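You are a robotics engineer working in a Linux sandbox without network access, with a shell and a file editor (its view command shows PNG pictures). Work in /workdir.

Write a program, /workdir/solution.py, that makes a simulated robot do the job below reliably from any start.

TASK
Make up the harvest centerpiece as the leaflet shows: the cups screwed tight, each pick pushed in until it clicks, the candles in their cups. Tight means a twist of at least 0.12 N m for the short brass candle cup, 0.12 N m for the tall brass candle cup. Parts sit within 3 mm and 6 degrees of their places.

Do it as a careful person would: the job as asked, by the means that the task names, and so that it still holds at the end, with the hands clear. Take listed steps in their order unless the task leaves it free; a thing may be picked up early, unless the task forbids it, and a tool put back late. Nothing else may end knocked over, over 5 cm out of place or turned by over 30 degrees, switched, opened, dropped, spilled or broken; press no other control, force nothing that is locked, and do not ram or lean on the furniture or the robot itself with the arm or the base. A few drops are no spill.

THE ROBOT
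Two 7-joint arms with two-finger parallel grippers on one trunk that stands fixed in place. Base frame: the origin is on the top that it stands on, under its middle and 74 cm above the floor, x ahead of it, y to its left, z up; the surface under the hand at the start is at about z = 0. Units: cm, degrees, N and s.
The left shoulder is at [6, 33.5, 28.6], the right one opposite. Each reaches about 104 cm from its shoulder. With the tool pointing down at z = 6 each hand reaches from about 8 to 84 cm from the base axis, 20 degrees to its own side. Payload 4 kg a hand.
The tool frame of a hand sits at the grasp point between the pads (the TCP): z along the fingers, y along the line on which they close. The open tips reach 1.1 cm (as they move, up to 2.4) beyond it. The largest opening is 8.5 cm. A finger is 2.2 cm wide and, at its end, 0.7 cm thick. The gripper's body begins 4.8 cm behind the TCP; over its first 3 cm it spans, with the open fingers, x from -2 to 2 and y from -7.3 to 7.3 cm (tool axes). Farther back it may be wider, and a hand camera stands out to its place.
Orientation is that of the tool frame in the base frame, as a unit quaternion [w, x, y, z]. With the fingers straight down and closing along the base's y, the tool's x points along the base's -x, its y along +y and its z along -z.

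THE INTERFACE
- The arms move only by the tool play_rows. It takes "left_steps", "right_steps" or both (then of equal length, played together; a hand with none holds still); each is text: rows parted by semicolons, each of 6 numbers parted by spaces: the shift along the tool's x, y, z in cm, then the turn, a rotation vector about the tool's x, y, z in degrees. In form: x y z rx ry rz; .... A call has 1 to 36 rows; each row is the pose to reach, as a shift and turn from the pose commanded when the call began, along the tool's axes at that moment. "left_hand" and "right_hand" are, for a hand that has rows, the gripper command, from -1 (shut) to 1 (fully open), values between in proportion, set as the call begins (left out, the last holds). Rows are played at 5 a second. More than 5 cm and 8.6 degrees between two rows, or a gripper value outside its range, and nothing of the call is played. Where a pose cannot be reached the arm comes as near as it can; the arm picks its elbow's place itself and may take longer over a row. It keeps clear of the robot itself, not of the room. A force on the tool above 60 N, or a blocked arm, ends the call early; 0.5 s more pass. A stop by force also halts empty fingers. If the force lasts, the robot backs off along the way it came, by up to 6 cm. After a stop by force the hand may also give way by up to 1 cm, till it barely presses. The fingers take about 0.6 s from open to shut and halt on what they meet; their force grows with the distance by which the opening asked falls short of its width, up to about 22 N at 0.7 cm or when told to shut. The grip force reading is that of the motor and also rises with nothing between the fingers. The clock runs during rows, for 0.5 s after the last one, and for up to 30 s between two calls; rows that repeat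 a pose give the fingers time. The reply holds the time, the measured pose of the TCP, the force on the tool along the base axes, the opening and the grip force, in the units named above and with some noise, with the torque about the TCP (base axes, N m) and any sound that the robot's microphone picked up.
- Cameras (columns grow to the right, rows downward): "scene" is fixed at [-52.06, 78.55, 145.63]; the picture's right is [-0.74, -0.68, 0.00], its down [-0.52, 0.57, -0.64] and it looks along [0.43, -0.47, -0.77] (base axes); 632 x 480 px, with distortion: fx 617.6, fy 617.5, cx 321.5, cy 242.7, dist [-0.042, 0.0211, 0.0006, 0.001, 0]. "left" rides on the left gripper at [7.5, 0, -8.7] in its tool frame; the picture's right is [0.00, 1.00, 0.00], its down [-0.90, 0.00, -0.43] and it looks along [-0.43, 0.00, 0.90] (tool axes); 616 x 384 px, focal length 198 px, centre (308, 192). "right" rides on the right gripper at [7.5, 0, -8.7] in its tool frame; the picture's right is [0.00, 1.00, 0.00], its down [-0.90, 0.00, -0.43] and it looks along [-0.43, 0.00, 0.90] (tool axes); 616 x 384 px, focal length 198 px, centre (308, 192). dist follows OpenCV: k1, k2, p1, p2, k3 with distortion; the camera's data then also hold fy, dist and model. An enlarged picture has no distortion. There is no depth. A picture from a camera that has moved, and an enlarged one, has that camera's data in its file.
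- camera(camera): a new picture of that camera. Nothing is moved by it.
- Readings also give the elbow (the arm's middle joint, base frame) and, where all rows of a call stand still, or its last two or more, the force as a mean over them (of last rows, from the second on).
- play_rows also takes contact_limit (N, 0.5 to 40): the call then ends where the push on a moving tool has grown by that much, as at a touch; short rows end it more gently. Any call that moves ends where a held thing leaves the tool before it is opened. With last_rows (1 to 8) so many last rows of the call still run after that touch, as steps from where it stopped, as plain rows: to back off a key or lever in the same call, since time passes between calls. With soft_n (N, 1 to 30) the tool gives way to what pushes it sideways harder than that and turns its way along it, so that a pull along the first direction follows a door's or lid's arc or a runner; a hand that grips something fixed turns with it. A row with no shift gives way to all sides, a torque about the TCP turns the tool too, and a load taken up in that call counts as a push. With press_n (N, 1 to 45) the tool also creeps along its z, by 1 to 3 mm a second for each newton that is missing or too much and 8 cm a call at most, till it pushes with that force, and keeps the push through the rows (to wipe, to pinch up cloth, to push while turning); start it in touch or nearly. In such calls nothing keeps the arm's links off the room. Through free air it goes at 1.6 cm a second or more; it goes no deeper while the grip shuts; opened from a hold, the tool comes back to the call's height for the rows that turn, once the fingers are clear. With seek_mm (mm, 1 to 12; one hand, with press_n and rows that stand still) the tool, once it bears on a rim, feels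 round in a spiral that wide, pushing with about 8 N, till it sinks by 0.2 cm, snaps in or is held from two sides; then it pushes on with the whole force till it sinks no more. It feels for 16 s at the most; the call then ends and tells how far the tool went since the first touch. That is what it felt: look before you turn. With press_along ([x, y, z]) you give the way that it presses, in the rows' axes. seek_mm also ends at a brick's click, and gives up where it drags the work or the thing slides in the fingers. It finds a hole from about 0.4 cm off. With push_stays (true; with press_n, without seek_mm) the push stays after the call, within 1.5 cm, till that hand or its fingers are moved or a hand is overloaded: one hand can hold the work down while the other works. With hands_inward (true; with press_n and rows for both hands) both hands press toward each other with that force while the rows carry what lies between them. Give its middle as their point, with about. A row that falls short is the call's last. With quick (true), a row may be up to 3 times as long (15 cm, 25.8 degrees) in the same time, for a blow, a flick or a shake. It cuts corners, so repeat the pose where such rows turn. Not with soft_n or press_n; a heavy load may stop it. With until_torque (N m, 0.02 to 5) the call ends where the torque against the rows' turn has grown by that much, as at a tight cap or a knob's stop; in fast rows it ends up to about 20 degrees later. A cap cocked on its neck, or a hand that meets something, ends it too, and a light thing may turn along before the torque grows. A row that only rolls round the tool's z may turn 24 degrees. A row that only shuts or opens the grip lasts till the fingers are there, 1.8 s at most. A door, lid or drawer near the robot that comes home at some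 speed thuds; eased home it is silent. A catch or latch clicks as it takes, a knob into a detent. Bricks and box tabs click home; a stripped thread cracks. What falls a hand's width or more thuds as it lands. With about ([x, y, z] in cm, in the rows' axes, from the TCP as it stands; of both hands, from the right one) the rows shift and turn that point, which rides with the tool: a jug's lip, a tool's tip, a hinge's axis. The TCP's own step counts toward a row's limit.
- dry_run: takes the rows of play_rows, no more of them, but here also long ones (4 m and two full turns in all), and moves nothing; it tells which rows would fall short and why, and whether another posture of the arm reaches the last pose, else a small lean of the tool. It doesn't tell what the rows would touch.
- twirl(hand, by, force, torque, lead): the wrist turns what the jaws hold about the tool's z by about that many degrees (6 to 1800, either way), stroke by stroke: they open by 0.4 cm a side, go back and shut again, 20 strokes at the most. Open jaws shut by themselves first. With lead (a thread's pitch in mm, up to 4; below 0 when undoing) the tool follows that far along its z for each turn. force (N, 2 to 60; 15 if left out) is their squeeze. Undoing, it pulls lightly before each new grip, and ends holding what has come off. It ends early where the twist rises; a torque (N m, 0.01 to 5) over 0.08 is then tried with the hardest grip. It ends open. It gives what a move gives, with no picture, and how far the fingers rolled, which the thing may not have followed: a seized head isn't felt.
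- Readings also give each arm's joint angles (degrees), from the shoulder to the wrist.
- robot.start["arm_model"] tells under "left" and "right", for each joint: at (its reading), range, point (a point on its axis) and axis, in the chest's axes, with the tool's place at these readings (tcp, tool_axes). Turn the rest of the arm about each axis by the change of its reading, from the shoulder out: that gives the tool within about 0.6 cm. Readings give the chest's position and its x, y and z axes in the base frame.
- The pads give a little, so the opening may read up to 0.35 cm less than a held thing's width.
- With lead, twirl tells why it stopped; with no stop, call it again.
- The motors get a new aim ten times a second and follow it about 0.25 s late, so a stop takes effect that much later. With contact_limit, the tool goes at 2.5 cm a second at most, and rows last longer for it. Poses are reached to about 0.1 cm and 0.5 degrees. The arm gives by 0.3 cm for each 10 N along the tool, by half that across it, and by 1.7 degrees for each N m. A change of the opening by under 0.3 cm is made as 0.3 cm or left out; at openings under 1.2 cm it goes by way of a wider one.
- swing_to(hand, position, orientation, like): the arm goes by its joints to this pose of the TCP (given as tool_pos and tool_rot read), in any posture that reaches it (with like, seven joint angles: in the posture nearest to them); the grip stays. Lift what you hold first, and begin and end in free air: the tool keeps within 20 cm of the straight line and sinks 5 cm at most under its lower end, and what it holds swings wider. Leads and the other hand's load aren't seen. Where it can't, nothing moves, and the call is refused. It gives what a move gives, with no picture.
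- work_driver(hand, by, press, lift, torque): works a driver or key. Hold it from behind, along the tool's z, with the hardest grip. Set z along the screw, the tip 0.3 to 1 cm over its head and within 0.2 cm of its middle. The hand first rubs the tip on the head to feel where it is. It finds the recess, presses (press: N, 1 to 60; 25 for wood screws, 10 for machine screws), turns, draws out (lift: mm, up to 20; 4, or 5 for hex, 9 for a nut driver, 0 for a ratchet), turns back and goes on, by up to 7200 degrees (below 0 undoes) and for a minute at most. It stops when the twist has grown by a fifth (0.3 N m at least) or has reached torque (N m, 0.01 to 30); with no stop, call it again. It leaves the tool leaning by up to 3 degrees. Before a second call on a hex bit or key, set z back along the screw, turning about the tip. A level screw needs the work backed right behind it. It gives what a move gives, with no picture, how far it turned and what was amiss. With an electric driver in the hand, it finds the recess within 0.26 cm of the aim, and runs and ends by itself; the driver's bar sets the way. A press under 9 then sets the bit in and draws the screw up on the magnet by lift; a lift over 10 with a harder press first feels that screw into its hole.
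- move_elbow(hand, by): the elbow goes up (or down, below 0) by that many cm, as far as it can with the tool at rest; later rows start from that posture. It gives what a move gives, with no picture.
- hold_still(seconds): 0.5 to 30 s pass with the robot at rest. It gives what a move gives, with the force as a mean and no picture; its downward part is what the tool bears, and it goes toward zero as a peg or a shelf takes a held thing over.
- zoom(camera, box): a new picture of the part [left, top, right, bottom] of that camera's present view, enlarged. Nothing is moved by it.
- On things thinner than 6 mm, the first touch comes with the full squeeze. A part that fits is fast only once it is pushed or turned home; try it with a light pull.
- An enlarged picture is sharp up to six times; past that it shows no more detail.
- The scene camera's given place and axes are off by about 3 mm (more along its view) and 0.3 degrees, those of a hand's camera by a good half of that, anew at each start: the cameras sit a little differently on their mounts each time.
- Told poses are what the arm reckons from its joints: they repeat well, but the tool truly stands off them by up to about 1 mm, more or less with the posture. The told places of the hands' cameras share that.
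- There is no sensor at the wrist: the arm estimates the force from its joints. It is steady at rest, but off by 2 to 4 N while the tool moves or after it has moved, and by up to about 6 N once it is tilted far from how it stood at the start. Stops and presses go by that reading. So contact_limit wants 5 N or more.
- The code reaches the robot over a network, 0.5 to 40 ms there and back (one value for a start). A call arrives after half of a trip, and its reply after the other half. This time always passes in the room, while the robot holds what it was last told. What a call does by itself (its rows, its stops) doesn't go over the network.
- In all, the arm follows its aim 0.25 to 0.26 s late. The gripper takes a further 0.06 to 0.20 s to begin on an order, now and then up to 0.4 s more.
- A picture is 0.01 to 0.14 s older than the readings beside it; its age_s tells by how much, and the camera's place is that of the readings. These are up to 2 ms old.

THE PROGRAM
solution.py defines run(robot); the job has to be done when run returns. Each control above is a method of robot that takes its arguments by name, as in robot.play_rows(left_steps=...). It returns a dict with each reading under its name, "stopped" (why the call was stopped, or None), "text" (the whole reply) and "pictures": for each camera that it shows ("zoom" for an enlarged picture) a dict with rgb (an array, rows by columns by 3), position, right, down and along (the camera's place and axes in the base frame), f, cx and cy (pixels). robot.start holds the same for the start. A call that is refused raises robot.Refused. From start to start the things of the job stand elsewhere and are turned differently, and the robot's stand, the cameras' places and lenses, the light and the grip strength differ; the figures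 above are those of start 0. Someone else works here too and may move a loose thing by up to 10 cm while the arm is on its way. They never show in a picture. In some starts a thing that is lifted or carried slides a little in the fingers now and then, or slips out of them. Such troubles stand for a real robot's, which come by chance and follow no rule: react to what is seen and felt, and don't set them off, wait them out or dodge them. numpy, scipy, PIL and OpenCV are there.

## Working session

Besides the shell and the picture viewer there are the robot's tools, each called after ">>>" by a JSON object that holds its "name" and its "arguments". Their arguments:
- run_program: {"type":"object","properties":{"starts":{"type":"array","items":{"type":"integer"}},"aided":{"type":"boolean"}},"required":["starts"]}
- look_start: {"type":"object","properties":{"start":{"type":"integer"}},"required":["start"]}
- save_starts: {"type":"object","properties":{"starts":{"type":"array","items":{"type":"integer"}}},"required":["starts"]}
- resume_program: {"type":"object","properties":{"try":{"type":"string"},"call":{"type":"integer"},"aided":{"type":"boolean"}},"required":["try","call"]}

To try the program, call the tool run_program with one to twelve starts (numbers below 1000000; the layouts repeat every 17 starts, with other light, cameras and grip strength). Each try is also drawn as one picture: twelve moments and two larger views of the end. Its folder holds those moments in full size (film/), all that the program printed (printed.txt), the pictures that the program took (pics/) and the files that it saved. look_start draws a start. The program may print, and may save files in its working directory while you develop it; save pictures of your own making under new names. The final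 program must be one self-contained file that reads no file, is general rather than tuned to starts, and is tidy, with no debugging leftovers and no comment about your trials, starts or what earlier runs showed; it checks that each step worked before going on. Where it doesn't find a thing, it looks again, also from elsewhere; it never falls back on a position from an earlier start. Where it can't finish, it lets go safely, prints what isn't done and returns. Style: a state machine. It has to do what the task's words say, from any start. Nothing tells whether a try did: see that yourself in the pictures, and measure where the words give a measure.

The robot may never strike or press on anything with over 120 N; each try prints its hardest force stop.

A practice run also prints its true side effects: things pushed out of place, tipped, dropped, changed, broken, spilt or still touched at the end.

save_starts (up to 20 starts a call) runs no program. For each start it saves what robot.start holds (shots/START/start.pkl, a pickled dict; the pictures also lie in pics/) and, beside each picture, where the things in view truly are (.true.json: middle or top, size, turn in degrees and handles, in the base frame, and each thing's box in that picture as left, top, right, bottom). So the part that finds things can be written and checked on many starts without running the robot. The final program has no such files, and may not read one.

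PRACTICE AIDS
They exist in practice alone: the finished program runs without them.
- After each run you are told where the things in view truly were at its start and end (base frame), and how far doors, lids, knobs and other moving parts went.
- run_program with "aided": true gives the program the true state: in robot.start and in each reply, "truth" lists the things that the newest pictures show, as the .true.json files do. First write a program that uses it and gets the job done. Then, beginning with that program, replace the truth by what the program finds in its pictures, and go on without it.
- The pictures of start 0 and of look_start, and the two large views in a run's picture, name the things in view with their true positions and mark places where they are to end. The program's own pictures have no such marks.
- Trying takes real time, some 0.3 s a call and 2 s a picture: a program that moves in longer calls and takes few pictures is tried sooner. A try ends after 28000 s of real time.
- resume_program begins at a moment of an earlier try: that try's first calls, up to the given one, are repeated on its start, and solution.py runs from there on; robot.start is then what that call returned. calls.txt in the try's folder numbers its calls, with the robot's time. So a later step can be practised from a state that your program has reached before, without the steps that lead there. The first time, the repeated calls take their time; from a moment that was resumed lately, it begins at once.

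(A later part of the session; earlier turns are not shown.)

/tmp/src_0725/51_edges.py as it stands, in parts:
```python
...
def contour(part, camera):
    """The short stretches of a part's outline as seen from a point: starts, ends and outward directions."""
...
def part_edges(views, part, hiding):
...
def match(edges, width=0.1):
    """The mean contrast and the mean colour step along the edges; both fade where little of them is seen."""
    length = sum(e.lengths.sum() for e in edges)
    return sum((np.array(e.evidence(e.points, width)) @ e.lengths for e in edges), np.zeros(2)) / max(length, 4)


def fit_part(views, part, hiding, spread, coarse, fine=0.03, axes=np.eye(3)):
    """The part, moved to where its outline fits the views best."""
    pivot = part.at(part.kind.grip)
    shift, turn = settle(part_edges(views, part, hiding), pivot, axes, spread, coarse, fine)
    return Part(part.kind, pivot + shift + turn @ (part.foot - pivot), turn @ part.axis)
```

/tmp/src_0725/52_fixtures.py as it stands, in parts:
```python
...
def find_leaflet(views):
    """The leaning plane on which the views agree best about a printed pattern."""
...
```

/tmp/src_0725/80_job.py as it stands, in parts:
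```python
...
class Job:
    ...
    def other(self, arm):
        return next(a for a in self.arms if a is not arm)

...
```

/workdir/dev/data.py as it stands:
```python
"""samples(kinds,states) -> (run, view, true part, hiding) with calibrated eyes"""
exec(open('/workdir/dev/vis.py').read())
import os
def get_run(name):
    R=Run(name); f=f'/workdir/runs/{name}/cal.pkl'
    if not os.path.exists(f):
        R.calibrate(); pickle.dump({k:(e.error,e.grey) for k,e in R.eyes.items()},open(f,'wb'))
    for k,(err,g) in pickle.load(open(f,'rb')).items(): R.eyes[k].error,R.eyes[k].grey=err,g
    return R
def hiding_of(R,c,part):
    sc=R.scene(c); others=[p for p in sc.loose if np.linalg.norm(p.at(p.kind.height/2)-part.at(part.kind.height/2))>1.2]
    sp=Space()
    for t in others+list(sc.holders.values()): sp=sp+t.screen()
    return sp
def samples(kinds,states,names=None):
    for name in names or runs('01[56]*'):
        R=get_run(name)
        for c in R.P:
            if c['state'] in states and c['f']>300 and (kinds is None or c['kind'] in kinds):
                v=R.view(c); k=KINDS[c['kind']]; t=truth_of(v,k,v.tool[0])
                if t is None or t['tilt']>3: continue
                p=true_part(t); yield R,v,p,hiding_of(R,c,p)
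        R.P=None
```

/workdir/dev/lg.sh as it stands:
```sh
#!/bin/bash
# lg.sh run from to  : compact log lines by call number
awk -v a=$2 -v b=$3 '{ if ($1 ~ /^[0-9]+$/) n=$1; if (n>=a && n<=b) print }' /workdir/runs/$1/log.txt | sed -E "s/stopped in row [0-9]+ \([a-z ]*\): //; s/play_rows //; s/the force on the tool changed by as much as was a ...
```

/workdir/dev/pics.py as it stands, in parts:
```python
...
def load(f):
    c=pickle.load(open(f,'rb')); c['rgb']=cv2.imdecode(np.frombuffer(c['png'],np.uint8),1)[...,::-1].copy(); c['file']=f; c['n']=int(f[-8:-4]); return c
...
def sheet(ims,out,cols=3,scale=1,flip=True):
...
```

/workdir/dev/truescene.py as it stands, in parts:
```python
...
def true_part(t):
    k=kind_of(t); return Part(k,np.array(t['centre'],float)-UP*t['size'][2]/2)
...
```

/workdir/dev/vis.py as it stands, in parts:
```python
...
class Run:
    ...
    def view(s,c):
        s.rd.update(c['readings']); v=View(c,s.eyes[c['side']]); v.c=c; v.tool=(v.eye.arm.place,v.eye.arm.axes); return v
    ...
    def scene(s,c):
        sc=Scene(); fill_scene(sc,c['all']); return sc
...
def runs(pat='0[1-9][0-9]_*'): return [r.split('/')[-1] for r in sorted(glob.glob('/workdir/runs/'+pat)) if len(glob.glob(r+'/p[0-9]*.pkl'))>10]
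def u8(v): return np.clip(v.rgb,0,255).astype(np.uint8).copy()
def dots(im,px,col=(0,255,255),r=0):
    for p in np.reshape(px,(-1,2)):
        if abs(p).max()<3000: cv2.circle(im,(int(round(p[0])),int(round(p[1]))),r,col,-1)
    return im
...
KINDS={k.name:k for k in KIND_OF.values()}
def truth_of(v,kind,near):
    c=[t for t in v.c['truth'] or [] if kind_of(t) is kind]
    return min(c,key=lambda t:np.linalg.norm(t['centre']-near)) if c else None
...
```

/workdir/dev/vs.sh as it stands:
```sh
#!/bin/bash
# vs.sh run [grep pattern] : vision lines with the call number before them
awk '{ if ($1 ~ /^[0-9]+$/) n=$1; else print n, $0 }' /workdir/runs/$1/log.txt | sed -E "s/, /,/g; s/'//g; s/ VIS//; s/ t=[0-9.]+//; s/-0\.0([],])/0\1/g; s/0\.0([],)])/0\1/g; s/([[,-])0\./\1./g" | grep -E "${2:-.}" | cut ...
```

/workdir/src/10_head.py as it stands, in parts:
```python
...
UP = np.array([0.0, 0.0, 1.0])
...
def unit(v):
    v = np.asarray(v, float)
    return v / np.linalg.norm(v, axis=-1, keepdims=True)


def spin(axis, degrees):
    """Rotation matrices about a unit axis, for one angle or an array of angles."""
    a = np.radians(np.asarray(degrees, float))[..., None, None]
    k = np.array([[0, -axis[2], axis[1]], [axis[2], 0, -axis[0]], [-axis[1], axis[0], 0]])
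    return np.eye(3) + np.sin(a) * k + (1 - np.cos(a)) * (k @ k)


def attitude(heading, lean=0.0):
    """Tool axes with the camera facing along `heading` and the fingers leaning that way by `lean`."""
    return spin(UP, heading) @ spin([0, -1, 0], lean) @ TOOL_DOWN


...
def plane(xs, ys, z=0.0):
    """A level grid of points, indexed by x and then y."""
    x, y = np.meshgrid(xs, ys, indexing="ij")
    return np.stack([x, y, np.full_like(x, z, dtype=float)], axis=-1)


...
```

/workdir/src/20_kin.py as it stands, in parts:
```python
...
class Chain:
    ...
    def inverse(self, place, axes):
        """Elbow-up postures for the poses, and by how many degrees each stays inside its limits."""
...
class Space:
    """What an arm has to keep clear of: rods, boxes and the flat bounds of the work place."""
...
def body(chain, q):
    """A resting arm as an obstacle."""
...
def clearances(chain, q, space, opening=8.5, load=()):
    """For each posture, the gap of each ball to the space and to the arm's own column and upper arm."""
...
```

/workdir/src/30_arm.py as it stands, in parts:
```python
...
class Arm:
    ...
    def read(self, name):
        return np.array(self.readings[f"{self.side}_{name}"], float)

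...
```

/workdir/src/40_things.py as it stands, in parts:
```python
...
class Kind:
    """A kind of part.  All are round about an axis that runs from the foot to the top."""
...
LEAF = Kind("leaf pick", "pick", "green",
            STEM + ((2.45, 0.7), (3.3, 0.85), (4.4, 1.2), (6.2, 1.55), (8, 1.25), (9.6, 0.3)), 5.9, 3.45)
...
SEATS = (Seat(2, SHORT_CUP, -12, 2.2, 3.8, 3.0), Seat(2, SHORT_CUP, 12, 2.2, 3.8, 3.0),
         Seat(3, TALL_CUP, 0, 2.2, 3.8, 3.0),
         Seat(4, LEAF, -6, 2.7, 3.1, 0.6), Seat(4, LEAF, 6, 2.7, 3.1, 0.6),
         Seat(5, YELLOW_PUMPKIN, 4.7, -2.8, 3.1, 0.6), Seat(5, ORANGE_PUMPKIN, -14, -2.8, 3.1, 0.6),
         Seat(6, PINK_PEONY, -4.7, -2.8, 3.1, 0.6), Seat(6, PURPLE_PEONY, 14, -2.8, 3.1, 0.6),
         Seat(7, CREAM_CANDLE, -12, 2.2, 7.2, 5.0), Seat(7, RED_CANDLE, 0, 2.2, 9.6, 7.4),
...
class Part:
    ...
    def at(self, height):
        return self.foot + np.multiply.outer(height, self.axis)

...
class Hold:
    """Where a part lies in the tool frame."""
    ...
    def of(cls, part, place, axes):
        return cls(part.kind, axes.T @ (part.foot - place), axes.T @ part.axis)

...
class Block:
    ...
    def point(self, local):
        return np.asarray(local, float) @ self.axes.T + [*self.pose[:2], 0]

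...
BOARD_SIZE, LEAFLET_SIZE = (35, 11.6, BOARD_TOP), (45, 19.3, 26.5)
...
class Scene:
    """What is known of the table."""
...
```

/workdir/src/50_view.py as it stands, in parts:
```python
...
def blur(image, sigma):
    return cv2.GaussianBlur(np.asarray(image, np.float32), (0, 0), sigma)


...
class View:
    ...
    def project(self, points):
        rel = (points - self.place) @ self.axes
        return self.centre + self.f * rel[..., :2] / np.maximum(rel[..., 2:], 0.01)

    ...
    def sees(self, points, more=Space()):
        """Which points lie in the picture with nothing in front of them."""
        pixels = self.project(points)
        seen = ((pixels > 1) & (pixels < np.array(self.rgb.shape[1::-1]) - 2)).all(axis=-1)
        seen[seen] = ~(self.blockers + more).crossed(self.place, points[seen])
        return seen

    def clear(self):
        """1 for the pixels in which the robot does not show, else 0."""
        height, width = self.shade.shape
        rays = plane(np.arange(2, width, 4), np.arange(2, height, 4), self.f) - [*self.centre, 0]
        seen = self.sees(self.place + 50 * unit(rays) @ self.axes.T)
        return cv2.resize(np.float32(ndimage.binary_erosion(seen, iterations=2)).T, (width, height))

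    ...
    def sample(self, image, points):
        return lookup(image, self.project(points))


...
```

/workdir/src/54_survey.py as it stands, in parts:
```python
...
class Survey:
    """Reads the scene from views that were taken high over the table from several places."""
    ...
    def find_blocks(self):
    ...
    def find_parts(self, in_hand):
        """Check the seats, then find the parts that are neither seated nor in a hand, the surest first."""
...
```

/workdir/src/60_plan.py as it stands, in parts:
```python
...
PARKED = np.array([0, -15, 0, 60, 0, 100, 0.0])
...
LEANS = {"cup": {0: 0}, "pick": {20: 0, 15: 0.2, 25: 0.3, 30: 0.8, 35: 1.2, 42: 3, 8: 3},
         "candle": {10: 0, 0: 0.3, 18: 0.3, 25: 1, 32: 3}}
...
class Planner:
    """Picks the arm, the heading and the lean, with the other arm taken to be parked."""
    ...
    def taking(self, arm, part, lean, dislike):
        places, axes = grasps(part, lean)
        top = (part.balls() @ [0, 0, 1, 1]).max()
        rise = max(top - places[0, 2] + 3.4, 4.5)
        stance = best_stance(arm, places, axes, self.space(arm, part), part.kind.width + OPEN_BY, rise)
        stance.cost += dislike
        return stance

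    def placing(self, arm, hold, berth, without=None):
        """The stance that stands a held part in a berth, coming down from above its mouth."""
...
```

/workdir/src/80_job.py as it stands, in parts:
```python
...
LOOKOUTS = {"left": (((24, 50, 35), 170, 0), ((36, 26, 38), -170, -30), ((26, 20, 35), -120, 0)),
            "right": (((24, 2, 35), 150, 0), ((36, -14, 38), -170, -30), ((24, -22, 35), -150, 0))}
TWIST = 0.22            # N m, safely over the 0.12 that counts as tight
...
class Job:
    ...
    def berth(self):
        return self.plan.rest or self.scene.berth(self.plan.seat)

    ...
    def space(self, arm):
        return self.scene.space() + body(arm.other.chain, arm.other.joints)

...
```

```bash
cd /workdir && dev/lg.sh 018_start21 310 333 250 | grep -v VIS | sed -E 's/ q \[[^]]*\]//'
```

```text
310 None approach.locate.view_of zoom right 
311 895.0 grasp right  p [18.96,53.44,11.59] w 6.25 F [0.5,-1.0,1.1]  
312 897.9 grasp right {contact_limit: 12} p [19.02,53.51,6.26] w 6.25 F [0.1,1.8,0.5]  
313 898.8 grasp right  p [18.93,53.47,6.41] w 6.25 F [0.1,1.0,-0.4]  
314 899.7 grasp right  p [18.98,53.46,6.26] w 6.25 F [-0.5,1.4,-0.4]  
315 901.6 grasp right {right_hand: -1.0} p [18.98,53.46,6.25] w 4.25 F [-0.6,1.3,-0.3]  
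316 903.5 lift right  p [19.01,53.44,11.54] w 4.25 F [-0.6,2.3,0.7]  HELD d=[-0.06,0.01,0.03] tilt 1/0
317 None lift.measure_hold.held.view_of zoom right HELD d=[-0.06,0.01,0.03] tilt 1/0
318 905.6 carry.reach right  p [19.02,53.38,18.54] w 4.25 F [0.8,1.4,-0.6]  HELD d=[0.19,-0.09,-0.48] tilt 1/0
319 911.7 carry.reach swing_to right  p [24.16,30.52,18.97] w 4.25 F [0.7,2.0,-1.2]  HELD d=[0.14,-0.04,-0.49] tilt 42/42
320 919.3 carry.reach swing_to right  p [26.08,21.98,20.27] w 4.25 F [0.8,1.1,1.3]  HELD d=[0.14,-0.11,-0.47] tilt 24/24
321 920.6 carry.reach swing_to right  p [23.48,18.94,19.03] w 4.25 F [1.5,1.9,2.2]  HELD d=[0.19,-0.02,-0.55] tilt 11/12
322 921.8 carry.reach swing_to right  p [21.58,19.18,16.3] w 4.25 F [1.3,0.7,0.9]  HELD d=[0.19,-0.08,-0.52] tilt 4/5
323 923.4 carry.reach swing_to right  p [18.91,23.72,17.06] w 4.25 F [0.1,-0.7,0.3]  HELD d=[0.21,-0.04,-0.47] tilt 1/0
324 926.5 carry.reach right {contact_limit: 15} p [18.93,23.66,10.98] w 4.25 F [0.8,-1.1,-0.5]  HELD d=[0.09,-0.01,-0.48] tilt 1/0
325 None aim.measure_hold.held.view_of zoom right HELD d=[0.09,-0.01,-0.48] tilt 1/0
326 None aim.measure_board zoom right HELD d=[0.09,-0.03,-0.5] tilt 1/0
327 928.6 aim right {contact_limit: 10} p [18.81,23.67,9.9] w 4.25 F [-0.8,0.0,0.4]  HELD d=[0.12,-0.12,-0.5] tilt 1/0
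328 929.5 aim right {contact_limit: 10} p [18.89,23.74,9.86] w 4.25 F [-0.8,-0.8,0.4]  HELD d=[0.21,-0.06,-0.48] tilt 1/0
329 930.4 aim right {contact_limit: 10} p [18.9,23.71,9.81] w 4.25 F [-0.3,0.5,0.3]  HELD d=[0.17,-0.05,-0.52] tilt 1/0
330 932.2 enter right {contact_limit: 7} p [18.85,23.66,8.83] w 4.25 F [0.2,-0.2,3.7] TOUCH HELD d=[0.16,-0.11,-0.49] tilt 1/0
331 933.3 enter right {contact_limit: 7} p [18.83,23.64,8.83] w 4.25 F [0.2,-0.6,3.6] TOUCH HELD d=[0.14,-0.1,-0.48] tilt 1/0
332 950.4 enter.press right {press_n: 8,seek_mm: 5} p [19.01,23.18,8.45] w 4.16 F [-0.2,6.8,7.6] the right tool went since the first touch: [0.18,-0.5,-0.34] HELD d=[0.07,-0.02,-0.88] tilt 5/1
TROUBLE the pink peony does not go in
333 952.1 recover right  p [19.08,22.68,12.86] w 4.16 F [-0.6,0.6,0.2]  HELD d=[0.04,0.01,-0.85] tilt 4/0
```

```bash
cd /workdir && cat > /tmp/v1.py <<'EOF'
exec(open('/workdir/dev/data.py').read())
R=get_run('018_start0'); ims=[]
for c in R.P:
    if 453<=c['n']<=476 and c['kind']=='cream candle':
        v=R.view(c); k=KINDS[c['kind']]; t=truth_of(v,k,v.tool[0]); im=u8(v)
        if t and t['tilt']<3:
            s,e,o=contour(true_part(t),v.place); dots(im,v.project(s),(0,255,0))
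        print(c['n'],c['state'],t and (t['centre'],t['tilt'])); ims.append(im)
sheet(ims,'/workdir/dev/a.png',2)
EOF
OMP_NUM_THREADS=1 timeout 500 python3 /tmp/v1.py
```

```text
455 approach.locate.view_of ([30.7, -30.2, 7.4], 0)
461 lift.measure_hold.held.view_of ([30.8, -30.2, 14.6], 1)
466 aim.measure_hold.held.view_of ([21.9, 10.2, 19.3], 10)
467 aim.measure_board ([21.9, 10.2, 19.3], 10)
475 check.confirm.view_of ([21.8, 10.1, 13.2], 8)
```

View /workdir/dev/a.png

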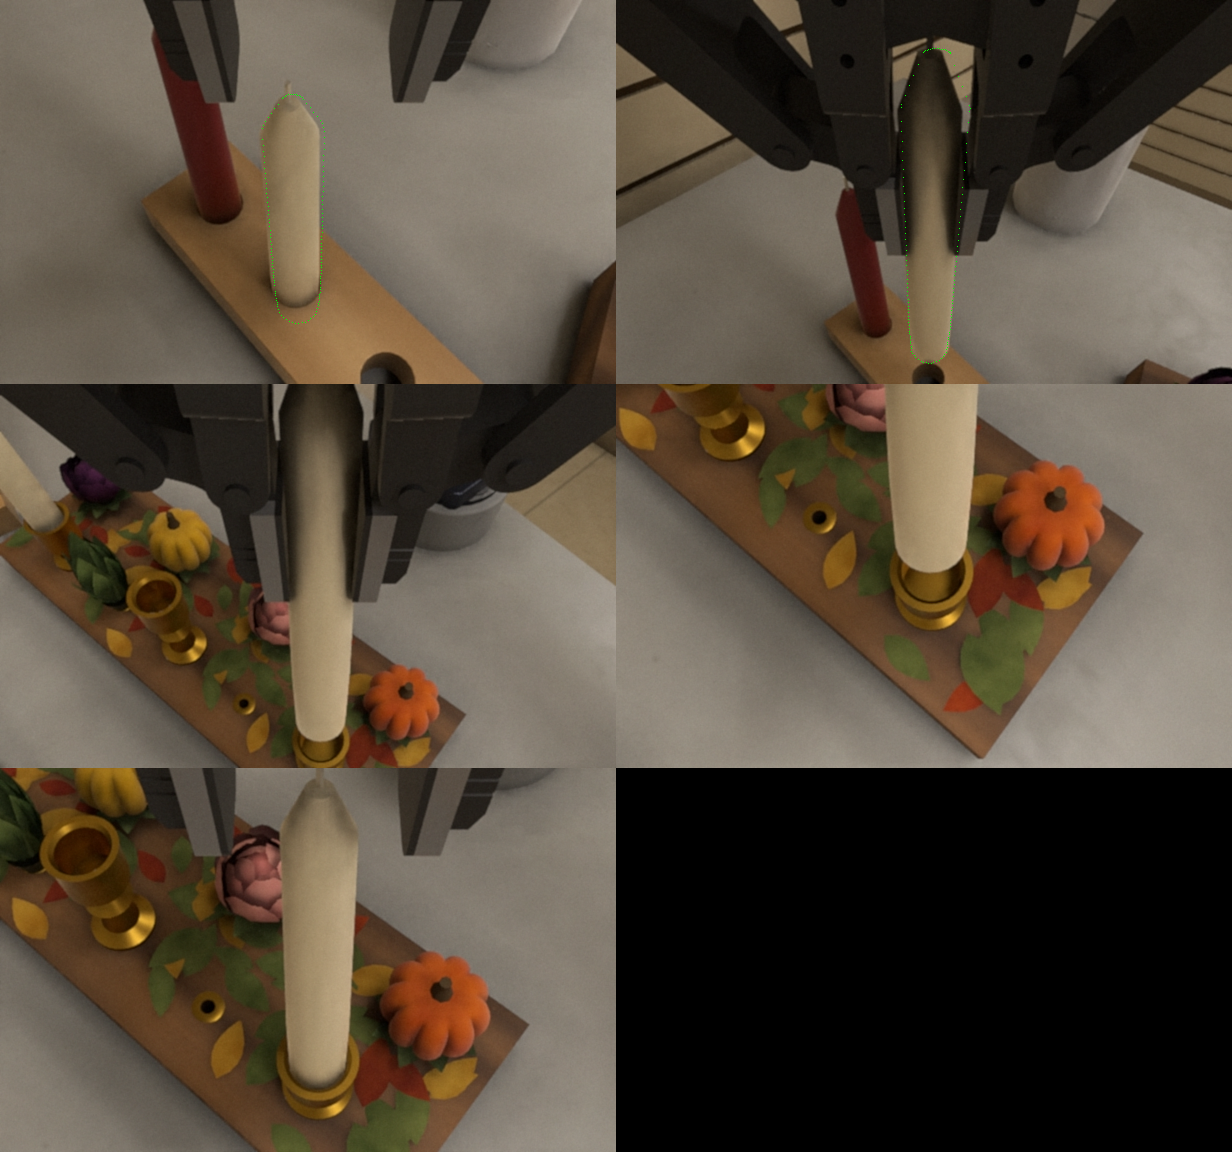

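```bash
cd /workdir && cat > dev/evalheld.py <<'EOF'
"""evalheld.py runs 'cfg'.. : errors of the in-hand fit (foot x,y,z; tilt) without a slide, with an axial one, with a mixed one"""
exec(open('/workdir/dev/data.py').read())
cv2.setNumThreads(1); cfgs=sys.argv[2:]; res={}; n=0
plain=Kind.zones
for name in runs(sys.argv[1]):
  R=get_run(name)
  for c in R.P:
    if not(c['state'].endswith('held.view_of')) or c['hold'] is None: continue
    v=R.view(c); k=KINDS[c['hold'][0]]; t=truth_of(v,k,v.tool[0])
    if t is None or t['tilt']>1: continue
    p=true_part(t); h=hiding_of(R,c,p); T=v.tool[1]; F=np.column_stack([unit(np.cross(T[:,1],UP)),T[:,1],UP]); n+=1
    for ci,cfg in enumerate(cfgs):
      S=[.2,.05,.35,.5,1.5,0]; COARSE=.15; TOP=99; exec(cfg); rng=np.random.default_rng(n)
      for slid in (0,1,2):
        g=p.at(k.grip); turn=spin(T[:,1],rng.normal()*.3+(slid==2)*rng.choice([-2,2])); g2=g+F@(rng.normal(size=3)*[.05,.03,.04]+[(slid==2)*rng.choice([-.2,.2]),0,.4*(slid>0)])
        q0=Part(k,g2+turn@(p.foot-g),turn@UP); hid=h
        if TOP<99 and k.family=='candle': hid=h+Space(rods=[(q0.at(TOP+1.6),q0.at(15),1.6)])
        q=fit_part([v],q0,hid,S,COARSE,axes=F)
        res.setdefault((k.family if k.family!='pick' else k.name.split()[-1],ci,slid),[]).append(np.r_[F.T@(q.foot-p.foot),np.degrees(F.T@q.axis)[0],match(part_edges([v],q,hid),.05)])
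  R.P=None
np.set_printoptions(precision=2,suppress=True,linewidth=200)
for fam,ci in sorted({k[:2] for k in res}):
    out='%-7s %d n=%d'%(fam,ci,len(res[fam,ci,0]))
    for s in range(3):
        e=np.array(res[fam,ci,s]); xy=np.hypot(e[:,0],e[:,1]); out+=' | xy %.2f/%.2f z %+.2f/%.2f t %.1f'%(np.sqrt((xy**2).mean()),xy.max(),e[:,2].mean(),np.abs(e[:,2]).max(),np.abs(e[:,3]).max())
    print(out,'m',np.array(res[fam,ci,0])[:,4:].min(0))
EOF
OMP_NUM_THREADS=1 timeout 560 python3 dev/evalheld.py '018*' '' 'S=[0,0,.35,0,0,0]' 'S=[0,0,.35,0,1.5,0]' 'S=[0,0,.35,0,1.5,0];TOP=8' 'S=[.2,0,.35,0,0,0];TOP=8' 'TOP=8'
```

```text
candle  0 n=23 | xy 0.16/0.37 z -0.19/0.93 t 1.8 | xy 0.17/0.28 z -0.12/0.71 t 1.5 | xy 0.18/0.40 z -0.08/1.07 t 3.1 m [0.34 0.22]
candle  1 n=23 | xy 0.07/0.12 z -0.07/0.30 t 0.3 | xy 0.06/0.13 z -0.03/0.42 t 0.6 | xy 0.41/0.72 z -0.03/1.22 t 2.7 m [0.33 0.13]
candle  2 n=23 | xy 0.11/0.23 z -0.08/0.30 t 1.1 | xy 0.12/0.23 z -0.04/0.43 t 1.3 | xy 0.16/0.52 z -0.01/0.86 t 2.3 m [0.33 0.14]
candle  3 n=23 | xy 0.08/0.19 z -0.00/0.15 t 1.1 | xy 0.17/0.32 z +0.29/0.54 t 1.9 | xy 0.18/0.36 z +0.29/0.54 t 2.7 m [0.26 0.16]
candle  4 n=23 | xy 0.08/0.18 z -0.02/0.23 t 0.3 | xy 0.15/0.28 z +0.24/0.56 t 0.6 | xy 0.26/0.64 z +0.14/1.16 t 2.7 m [0.26 0.16]
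candle  5 n=23 | xy 0.12/0.21 z +0.09/0.25 t 0.7 | xy 0.17/0.32 z +0.33/0.53 t 1.5 | xy 0.20/0.35 z +0.36/0.56 t 2.3 m [0.27 0.28]
cup     0 n=32 | xy 0.08/0.23 z +0.05/0.35 t 1.2 | xy 0.08/0.22 z +0.05/0.35 t 1.2 | xy 0.09/0.22 z +0.05/0.33 t 1.2 m [0.48 0.36]
cup     1 n=32 | xy 0.07/0.16 z +0.01/0.18 t 0.6 | xy 0.06/0.11 z -0.01/0.21 t 0.8 | xy 0.27/0.46 z +0.00/0.54 t 2.5 m [0.41 0.28]
cup     2 n=32 | xy 0.06/0.12 z +0.01/0.18 t 1.2 | xy 0.07/0.16 z -0.01/0.21 t 1.9 | xy 0.19/0.86 z -0.00/0.45 t 10.0 m [0.41 0.29]
cup     3 n=32 | xy 0.06/0.12 z +0.01/0.18 t 1.2 | xy 0.07/0.16 z -0.01/0.21 t 1.9 | xy 0.19/0.86 z -0.00/0.45 t 10.0 m [0.41 0.29]
cup     4 n=32 | xy 0.08/0.25 z +0.03/0.38 t 0.6 | xy 0.08/0.23 z +0.05/0.38 t 0.8 | xy 0.19/0.48 z +0.05/0.45 t 2.5 m [0.41 0.28]
cup     5 n=32 | xy 0.08/0.23 z +0.05/0.35 t 1.2 | xy 0.08/0.22 z +0.05/0.35 t 1.2 | xy 0.09/0.22 z +0.05/0.33 t 1.2 m [0.48 0.36]
peony   0 n=16 | xy 0.22/0.55 z -0.20/0.31 t 4.8 | xy 0.15/0.33 z -0.19/0.28 t 0.9 | xy 0.28/0.59 z -0.22/0.37 t 4.2 m [0.54 0.34]
peony   1 n=16 | xy 0.07/0.13 z -0.16/0.30 t 0.7 | xy 0.06/0.10 z -0.14/0.27 t 0.4 | xy 0.30/0.48 z -0.21/0.41 t 2.8 m [0.51 0.31]
peony   2 n=16 | xy 0.13/0.47 z -0.16/0.29 t 3.7 | xy 0.08/0.18 z -0.15/0.27 t 1.9 | xy 0.29/0.56 z -0.20/0.37 t 3.6 m [0.51 0.32]
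peony   3 n=16 | xy 0.13/0.47 z -0.16/0.29 t 3.7 | xy 0.08/0.18 z -0.15/0.27 t 1.9 | xy 0.29/0.56 z -0.20/0.37 t 3.6 m [0.51 0.32]
peony   4 n=16 | xy 0.16/0.35 z -0.21/0.29 t 0.7 | xy 0.14/0.37 z -0.20/0.29 t 0.4 | xy 0.30/0.51 z -0.22/0.36 t 2.8 m [0.51 0.33]
peony   5 n=16 | xy 0.22/0.55 z -0.20/0.31 t 4.8 | xy 0.15/0.33 z -0.19/0.28 t 0.9 | xy 0.28/0.59 z -0.22/0.37 t 4.2 m [0.54 0.34]
pick    0 n=14 | xy 0.11/0.17 z -0.13/0.21 t 1.5 | xy 0.10/0.18 z -0.08/0.19 t 0.9 | xy 0.23/0.38 z -0.08/0.27 t 2.6 m [0.59 0.3 ]
pick    1 n=14 | xy 0.08/0.13 z -0.07/0.20 t 0.5 | xy 0.06/0.10 z -0.04/0.21 t 0.5 | xy 0.35/0.53 z -0.02/0.30 t 2.3 m [0.51 0.25]
pick    2 n=14 | xy 0.10/0.19 z -0.07/0.23 t 2.5 | xy 0.10/0.19 z -0.05/0.20 t 1.9 | xy 0.30/0.51 z -0.04/0.29 t 2.5 m [0.51 0.26]
pick    3 n=14 | xy 0.10/0.19 z -0.07/0.23 t 2.5 | xy 0.10/0.19 z -0.05/0.20 t 1.9 | xy 0.30/0.51 z -0.04/0.29 t 2.5 m [0.51 0.26]
pick    4 n=14 | xy 0.23/0.80 z -0.09/0.21 t 0.5 | xy 0.10/0.21 z -0.06/0.23 t 0.5 | xy 0.31/0.69 z -0.05/0.29 t 2.3 m [0.51 0.26]
pick    5 n=14 | xy 0.11/0.17 z -0.13/0.21 t 1.5 | xy 0.10/0.18 z -0.08/0.19 t 0.9 | xy 0.23/0.38 z -0.08/0.27 t 2.6 m [0.59 0.3 ]
pumpkin 0 n=16 | xy 0.10/0.23 z -0.10/0.13 t 0.5 | xy 0.10/0.24 z -0.10/0.15 t 0.8 | xy 0.16/0.28 z -0.12/0.20 t 2.1 m [0.58 0.34]
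pumpkin 1 n=16 | xy 0.06/0.11 z -0.07/0.20 t 0.5 | xy 0.06/0.10 z -0.08/0.18 t 0.5 | xy 0.27/0.43 z -0.09/0.25 t 2.5 m [0.55 0.34]
pumpkin 2 n=16 | xy 0.06/0.12 z -0.08/0.20 t 0.6 | xy 0.05/0.09 z -0.08/0.16 t 0.9 | xy 0.22/0.42 z -0.10/0.25 t 2.2 m [0.55 0.34]
pumpkin 3 n=16 | xy 0.06/0.12 z -0.08/0.20 t 0.6 | xy 0.05/0.09 z -0.08/0.16 t 0.9 | xy 0.22/0.42 z -0.10/0.25 t 2.2 m [0.55 0.34]
pumpkin 4 n=16 | xy 0.09/0.23 z -0.10/0.16 t 0.5 | xy 0.09/0.22 z -0.10/0.14 t 0.5 | xy 0.21/0.33 z -0.12/0.20 t 2.5 m [0.55 0.35]
pumpkin 5 n=16 | xy 0.10/0.23 z -0.10/0.13 t 0.5 | xy 0.10/0.24 z -0.10/0.15 t 0.8 | xy 0.16/0.28 z -0.12/0.20 t 2.1 m [0.58 0.34]
```

```bash
cd /workdir && cat > dev/evalheld2.py <<'EOF'
exec(open('/workdir/dev/data.py').read())
cv2.setNumThreads(1); rows=[]; n=0
for name in runs(sys.argv[1]):
  R=get_run(name)
  for c in R.P:
    if not(c['state'].endswith('held.view_of')) or c['hold'] is None: continue
    v=R.view(c); k=KINDS[c['hold'][0]]; t=truth_of(v,k,v.tool[0])
    if t is None or t['tilt']>1: continue
    p=true_part(t); h=hiding_of(R,c,p); T=v.tool[1]; F=np.column_stack([unit(np.cross(T[:,1],UP)),T[:,1],UP]); n+=1; rng=np.random.default_rng(n)
    for slid in (0,1,2,3):
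        g=p.at(k.grip); turn=spin(T[:,1],rng.normal()*.3+[0,0,2,7][slid]*rng.choice([-1,1])); g2=g+F@(rng.normal(size=3)*[.05,.03,.04]+[[0,0,.2,.3][slid]*rng.choice([-1,1]),0,.4*(slid>0)])
        q0=Part(k,g2+turn@(p.foot-g),turn@UP); r=[]
        for S,C in (([0,0,.35,0,0,0],.15),([.2,0,.35,0,2,0],.15),([.5,0,.8,0,7,0],.35)):
            q=fit_part([v],q0,h,S,C,axes=F); r.append(np.r_[F.T@(q.foot-p.foot),np.degrees(F.T@q.axis)[0],match(part_edges([v],q,h),.05)])
        rows.append((k.family if k.family!='pick' else k.name.split()[-1],slid,np.array(r)))
  R.P=None
pickle.dump(rows,open('/tmp/held_rows%s.pkl'%sys.argv[2],'wb'))
EOF
(OMP_NUM_THREADS=1 timeout 560 python3 dev/evalheld2.py '018_start2[56]' a & OMP_NUM_THREADS=1 timeout 560 python3 dev/evalheld2.py '018_start*[01]' b; wait)
cat > /tmp/sel.py <<'EOF'
import pickle,numpy as np
rows=pickle.load(open('/tmp/held_rowsa.pkl','rb'))+pickle.load(open('/tmp/held_rowsb.pkl','rb'))
np.set_printoptions(precision=2,suppress=True,linewidth=220)
for fam in sorted({r[0] for r in rows}):
    for s in range(4):
        A=np.array([r[2] for r in rows if r[0]==fam and r[1]==s]); xy=np.hypot(A[...,0],A[...,1])
        g=A[:,1:,4]/A[:,:1,4]; gc=A[:,1:,5]-A[:,:1,5]
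        print('%-8s%d'%(fam,s),'xy max',xy.max(0),'med',np.median(xy,0),'tilt',np.abs(A[...,3]).max(0).round(0),'gain mid',np.percentile(g[:,0],[0,50,100]),'wide',np.percentile(g[:,1],[0,50,100]),'col',np.percentile(gc[:,1],[0,50,100]))
EOF
python3 /tmp/sel.py
```

```text
candle  0 xy max [0.14 0.24 3.16] med [0.05 0.09 0.26] tilt [ 0.  3. 24.] gain mid [0.97 1.02 1.1 ] wide [0.64 0.97 1.12] col [-0.14  0.05  0.13]
candle  1 xy max [0.16 0.4  6.39] med [0.05 0.11 0.31] tilt [ 1.  2. 27.] gain mid [0.99 1.05 1.34] wide [0.55 0.94 1.11] col [-0.21  0.04  0.16]
candle  2 xy max [0.72 0.6  3.51] med [0.48 0.12 0.29] tilt [ 3.  7. 23.] gain mid [0.93 1.05 1.4 ] wide [0.64 1.03 1.35] col [-0.14  0.07  0.13]
candle  3 xy max [1.81 1.17 1.72] med [1.61 0.16 0.32] tilt [ 8. 10. 13.] gain mid [0.87 1.09 1.33] wide [0.83 1.04 1.33] col [-0.02  0.13  0.38]
cup     0 xy max [0.16 0.27 0.21] med [0.04 0.05 0.05] tilt [1. 2. 3.] gain mid [0.94 1.01 1.11] wide [0.93 1.01 1.11] col [-0.03  0.01  0.12]
cup     1 xy max [0.1  0.23 0.23] med [0.05 0.05 0.05] tilt [1. 1. 3.] gain mid [0.98 1.01 1.05] wide [0.94 1.01 1.05] col [-0.03  0.01  0.14]
cup     2 xy max [0.46 0.37 2.1 ] med [0.17 0.06 0.06] tilt [ 3.  2. 16.] gain mid [1.   1.11 1.33] wide [0.73 1.1  1.33] col [-0.03  0.06  0.15]
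cup     3 xy max [1.02 0.78 1.37] med [0.69 0.07 0.06] tilt [ 8.  8. 22.] gain mid [1.   1.23 1.47] wide [0.78 1.23 1.47] col [-0.12  0.13  0.24]
peony   0 xy max [0.13 0.44 0.54] med [0.04 0.08 0.23] tilt [1. 4. 5.] gain mid [0.97 1.01 1.06] wide [0.98 1.02 1.08] col [-0.    0.01  0.04]
peony   1 xy max [0.1  0.6  0.59] med [0.03 0.09 0.31] tilt [0. 6. 7.] gain mid [0.98 1.01 1.05] wide [0.98 1.02 1.08] col [0.   0.01 0.05]
peony   2 xy max [0.48 0.55 0.71] med [0.35 0.19 0.28] tilt [3. 4. 7.] gain mid [0.99 1.01 1.04] wide [0.99 1.04 1.05] col [-0.01  0.01  0.08]
peony   3 xy max [1.15 1.25 0.88] med [0.51 0.55 0.57] tilt [ 8.  9. 10.] gain mid [0.98 1.01 1.22] wide [0.97 1.05 1.22] col [-0.01  0.02  0.05]
pick    0 xy max [0.13 0.32 1.21] med [0.05 0.12 0.2 ] tilt [1. 2. 5.] gain mid [1.   1.01 1.06] wide [0.97 1.01 1.07] col [-0.04  0.    0.04]
pick    1 xy max [0.1  0.25 0.99] med [0.03 0.09 0.15] tilt [1. 2. 4.] gain mid [1.   1.01 1.02] wide [0.96 1.01 1.04] col [-0.04  0.    0.03]
pick    2 xy max [0.53 0.47 1.16] med [0.2  0.13 0.19] tilt [2. 3. 5.] gain mid [1.   1.02 1.05] wide [0.95 1.02 1.08] col [-0.05  0.    0.02]
pick    3 xy max [1.08 1.17 1.79] med [0.98 0.49 0.32] tilt [ 8.  8. 18.] gain mid [0.97 1.05 1.25] wide [0.97 1.07 1.26] col [-0.03  0.01  0.1 ]
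pumpkin 0 xy max [0.13 0.24 1.  ] med [0.03 0.06 0.16] tilt [1. 1. 9.] gain mid [0.99 1.   1.05] wide [0.92 1.   1.06] col [-0.02  0.01  0.03]
pumpkin 1 xy max [0.1  0.22 1.03] med [0.05 0.06 0.13] tilt [0. 1. 9.] gain mid [0.99 1.   1.04] wide [0.91 1.01 1.05] col [-0.01  0.01  0.04]
pumpkin 2 xy max [0.47 0.46 0.9 ] med [0.32 0.18 0.15] tilt [3. 3. 8.] gain mid [0.99 1.01 1.1 ] wide [0.93 1.01 1.11] col [-0.02  0.01  0.05]
pumpkin 3 xy max [1.07 1.05 1.03] med [0.97 0.69 0.17] tilt [ 8.  8. 11.] gain mid [0.99 1.01 1.1 ] wide [0.95 1.05 1.14] col [-0.02  0.02  0.1 ]
```

```bash
cd /workdir && for r in 0 21 25 26; do dev/vs.sh 018_start$r read_table 900 | head -1 | sed -E 's/\((purple|pink|yellow|orange)[^)]*\),//g'; done; cat > dev/replay.py <<'EOF'
"""helpers: surveys of a run as lists of views"""
exec(open('/workdir/dev/data.py').read())
cv2.setNumThreads(1)
def surveys(R):
    out=[]; cur=[]
    for c in R.P:
        if c['state'] in('survey','survey.overview') and len(cur)<12: cur.append(c)
        elif cur:
            out.append(cur); cur=[c] if c['state'] in('survey','survey.overview') else []
    return out+[cur]*bool(cur)
EOF
cat > /tmp/v2.py <<'EOF'
exec(open('/workdir/dev/replay.py').read())
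R=get_run('018_start0'); SV=surveys(R); print([len(s) for s in SV])
V=[R.view(c) for c in SV[0]]; sc=Scene(); S=Survey(V,sc); S.find_blocks(); S.find_parts([])
true=R.scene(SV[0][-1]); print('leaflet',sc.leaflet.pose,true.leaflet.pose,{f:(h.pose,true.holders[f].pose) for f,h in sc.holders.items()})
sc.board=true.board; sc.seated=[SEATS[i] for i in(0,1,2,4)]; sc.loose=[p for p in sc.loose if p.kind.family!='cup' and not(p.kind is LEAF and p.foot[1]>33)]
R.view(SV[1][0]); P=Planner(R.arms,sc); part=[p for p in sc.loose if p.kind is LEAF][0]
for arm in R.arms:
    for lean,d in LEANS['pick'].items():
        t=P.taking(arm,part,lean,d); print(arm.side,lean,round(t.cost,1),np.isfinite(t.cost) and round(P.placing(arm,Hold.of(part,t.place,t.axes),sc.berth(SEATS[3]),part).cost,1),end=' | ')
EOF
OMP_NUM_THREADS=1 timeout 500 python3 /tmp/v2.py
```

```text
17 read_table [0,.1,.43] 0 [(leaf pick,[36.77,30.27,5.2]),(leaf pick,[35.65,36.97,5.2]),(short cup,[2.18,-20.92,2.1]),(short cup,[17.06,-24.8,2.1]),(tall cup,[21.91,-31.53,3.3]),(cream candle,[20.5,65.8,1.77],[.95,.1,-.31])]  [[.26,.28],[.26,.28]]
17 read_table [0,-.1,.43] 0 [(leaf pick,[31.73,44.15,5.2]),(leaf pick,[32.72,50.87,5.2]),(red candle,[26.34,-19.59,7.4]),(cream candle,[24.0,-14.5,7.4]),(cream candle,[21.66,-9.41,7.4]),(short cup,[9.94,-2.01,2.1]),(short cup,[4.5,-10.98,2.1]),(tall cup,[8.44,-17.98,3.3])]  [[.49,.26],[.41,.19]]
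17 read_table [.1,.1,-.29] 0 [(leaf pick,[34.0,46.26,5.2]),(leaf pick,[32.0,52.75,5.2]),(tall cup,[21.33,-12.79,3.3]),(short cup,[15.68,-8.77,2.1]),(short cup,[5.93,-10.39,2.1]),(cream candle,[-5.19,58.86,1.34],[-.03,1.0,-.06]),(cream candle,[-3.18,59.86,3.86],[.05,1.0,.04])]  [[.19,.2],[.19,.25]]
17 read_table [.3,.2,-.43] 0 [(leaf pick,[33.73,48.15,5.2]),(leaf pick,[34.72,54.87,5.2]),(red candle,[25.31,-18.8,7.4]),(cream candle,[23.5,-13.5,7.4]),(cream candle,[21.69,-8.2,7.4]),(tall cup,[4.06,-8.48,3.3]),(short cup,[10.68,7.51,2.1]),(short cup,[11.8,-12.44,2.1]),(orange pumpkin,[27.01,49.14,4.25])]  [[.52,.35],[.39,.17]]
[8, 12, 12, 12, 12, 12, 12, 12, 10, 12, 12, 12, 12, 12, 12, 12, 12, 12, 2, 8]
leaflet [ 46.06139321  15.92613004 -81.        ] [ 48.9  -4.8 -84. ] {'pick': (array([ 29.5       ,  32.        , -80.51020408]), array([ 29.7,  32. , -82. ]))}
left 20 inf False | left 15 inf False | left 25 inf False | left 30 inf False | left 35 inf False | left 42 inf False | left 8 inf False | right 20 inf False | right 15 inf False | right 25 inf False | right 30 inf False | right 35 inf False | right 42 inf False | right 8 inf False | 
```

```bash
cd /workdir && dev/lg.sh 018_start0 1 18 150; cat > /tmp/v3.py <<'EOF'
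exec(open('/workdir/dev/replay.py').read())
exec(open('/workdir/src/80_job.py').read())
R=get_run('018_start0'); sc=Scene()
for arm in R.arms:
    for place,h,l in LOOKOUTS[arm.side]:
        q,room=arm.chain.inverse(place,attitude(h,l)); g=clearances(arm.chain,q,sc.space()+body(arm.other.chain,PARKED))[0]
        print(arm.side,place,q.round(0),room.round(0),g.min().round(1),g.argmin(),len(g))
EOF
OMP_NUM_THREADS=1 timeout 500 python3 /tmp/v3.py
```

```text
1 0.9 survey left  p [42.61,17.38,34.0] w 8.52 F [0.5,-1.3,-1.8] q [2,14,-27,86,6,82,151]  
2 1.9 survey right  p [36.73,-8.49,35.51] w 8.52 F [0.2,-0.1,-0.3] q [24,12,-18,85,4,84,138]  
3 4.5 survey.park swing_to right  p [35.14,-32.85,65.99] w 8.52 F [-1.4,1.1,0.9] q [1,-15,0,60,1,100,120]  
4 10.1 survey swing_to left  p [23.99,50.04,35.0] w 8.52 F [0.4,-1.0,1.0] q [-43,-9,1,106,0,82,53]  
5 None survey.overview camera left 
6 None survey.overview zoom left 
7 16.1 survey swing_to left  p [36.0,25.99,38.0] w 8.52 F [-1.4,0.2,1.2] q [34,-19,1,115,23,62,-50]  
8 None survey.overview camera left 
9 None survey.overview zoom left 
10 19.1 survey swing_to left  p [25.97,20.05,35.05] w 8.52 F [0.2,0.2,-0.4] q [29,-10,-3,107,0,83,-92]  
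11 None survey.overview camera left 
12 None survey.overview zoom left 
13 22.0 survey.park swing_to left  p [35.08,32.82,66.12] w 8.52 F [-0.6,-1.2,1.9] q [-1,-15,0,60,-1,100,-92]  
14 24.8 survey swing_to right  p [37.67,-31.96,65.21] w 8.52 F [-1.9,-0.2,0.0] q [3,-14,0,62,1,95,98]  
15 35.1 survey swing_to right  p [23.98,2.0,35.03] w 8.52 F [-1.0,0.7,-0.1] q [61,11,-3,86,0,83,-93]  
16 None survey.overview camera right 
17 None survey.overview zoom right 
VIS read_table [0.0,0.1,0.43] 0 [(purple peony,[23.35,28.03,4.0]),(yellow pumpkin,[28.94,35.85,4.25]),(orange pumpkin,[30.06,29.15,4.25]),(pink peony,
18 56.8 survey.calibrate swing_to right  p [22.46,-1.53,21.02] w 8.52 F [-0.5,0.6,0.4] q [60,13,-2,111,0,56,-100]  
left (24, 50, 35) [[-44.  -9.   0. 106.   0.  82.  54.]] [35.] 7.3 13 52
left (36, 26, 38) [[ 33. -19.   0. 115.  23.  62. -50.]] [30.] 7.6 51 52
left (26, 20, 35) [[ 33. -10.   0. 107.   0.  83. -93.]] [34.] 7.3 13 52
right (24, 2, 35) [[ 63.  11.   0.  86.   0.  83. -93.]] [34.] 4.6 51 52
right (36, -14, 38) [[ 47. -12.   0. 111.  21.  58. -45.]] [34.] -2.3 44 52
right (24, -22, 35) [[ 31. -14.   0. 110.   0.  84.  -1.]] [33.] -1.0 44 52
```

```bash
cd /workdir && sed -i 's/((36, -14, 38), -170, -30), ((24, -22, 35), -150, 0)/((38, -7, 38), -170, -30), ((28, -23, 35), -150, 0)/' src/80_job.py && OMP_NUM_THREADS=1 python3 /tmp/v3.py | tail -2; cat > /tmp/v4.py <<'EOF'
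exec(open('/workdir/dev/replay.py').read())
ims=[]
for name,k in (('018_start0',0),('018_start0',1),('018_start25',0),('018_start21',0)):
    R=get_run(name); SV=surveys(R); V=[R.view(c) for c in SV[k] if c['f']<300]; true=R.scene(SV[k][-1]).leaflet
    face = plane(np.arange(-55, 55,.25), np.arange(-3, 36,.25)) @ spin([1, 0, 0], 60).T - [0, LEAFLET_SIZE[1] / 2, 0]
    pts=true.point(face); prints = [np.clip(blur(view.shade, 1.5) - blur(view.shade, 5), -0.15, 0.15)*view.clear() for view in V]
    vals=np.array([v.sample(p,pts) for v,p in zip(V,prints)]); ag=vals.sum(0)**2-(vals**2).sum(0)
    seen=np.array([v.sees(pts) for v in V]); rgb=sum(v.sample(v.rgb,pts)*s[...,None] for v,s in zip(V,seen))/np.maximum(seen.sum(0),1)[...,None]
    row=np.hstack([np.uint8(rgb).transpose(1,0,2)[::-1],np.dstack([np.uint8(np.clip(128+ag.T[::-1]*1500,0,255))]*3),np.dstack([np.uint8(seen.sum(0).T[::-1]*40)]*3)]); ims.append(row)
    t0=time.time(); print(name,k,len(V),find_leaflet(V).pose.round(1),true.pose,time.time()-t0); R.P=None
sheet(ims,'/workdir/dev/a.png',1,flip=False)
EOF
OMP_NUM_THREADS=1 timeout 500 python3 /tmp/v4.py
```

```text
right (38, -7, 38) [[ 54.  -3.   0. 104.  24.  59. -53.]] [41.] 2.6 44 52
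right (28, -23, 35) [[ 24. -10.   0. 107.   0.  82.   6.]] [35.] 1.4 44 52
018_start0 0 4 [ 46.1  15.9 -81. ] [ 48.9  -4.8 -84. ] 1.5205538272857666
018_start0 1 6 [ 48.4  -5.  -84. ] [ 48.9  -4.8 -84. ] 2.3497326374053955
018_start25 0 4 [ 52.7   7.  -85. ] [ 52.8  10.  -86. ] 1.1137187480926514
018_start21 0 4 [ 51.6   7.1 -78.5] [ 51.3   9.9 -79. ] 1.1068274974822998
```

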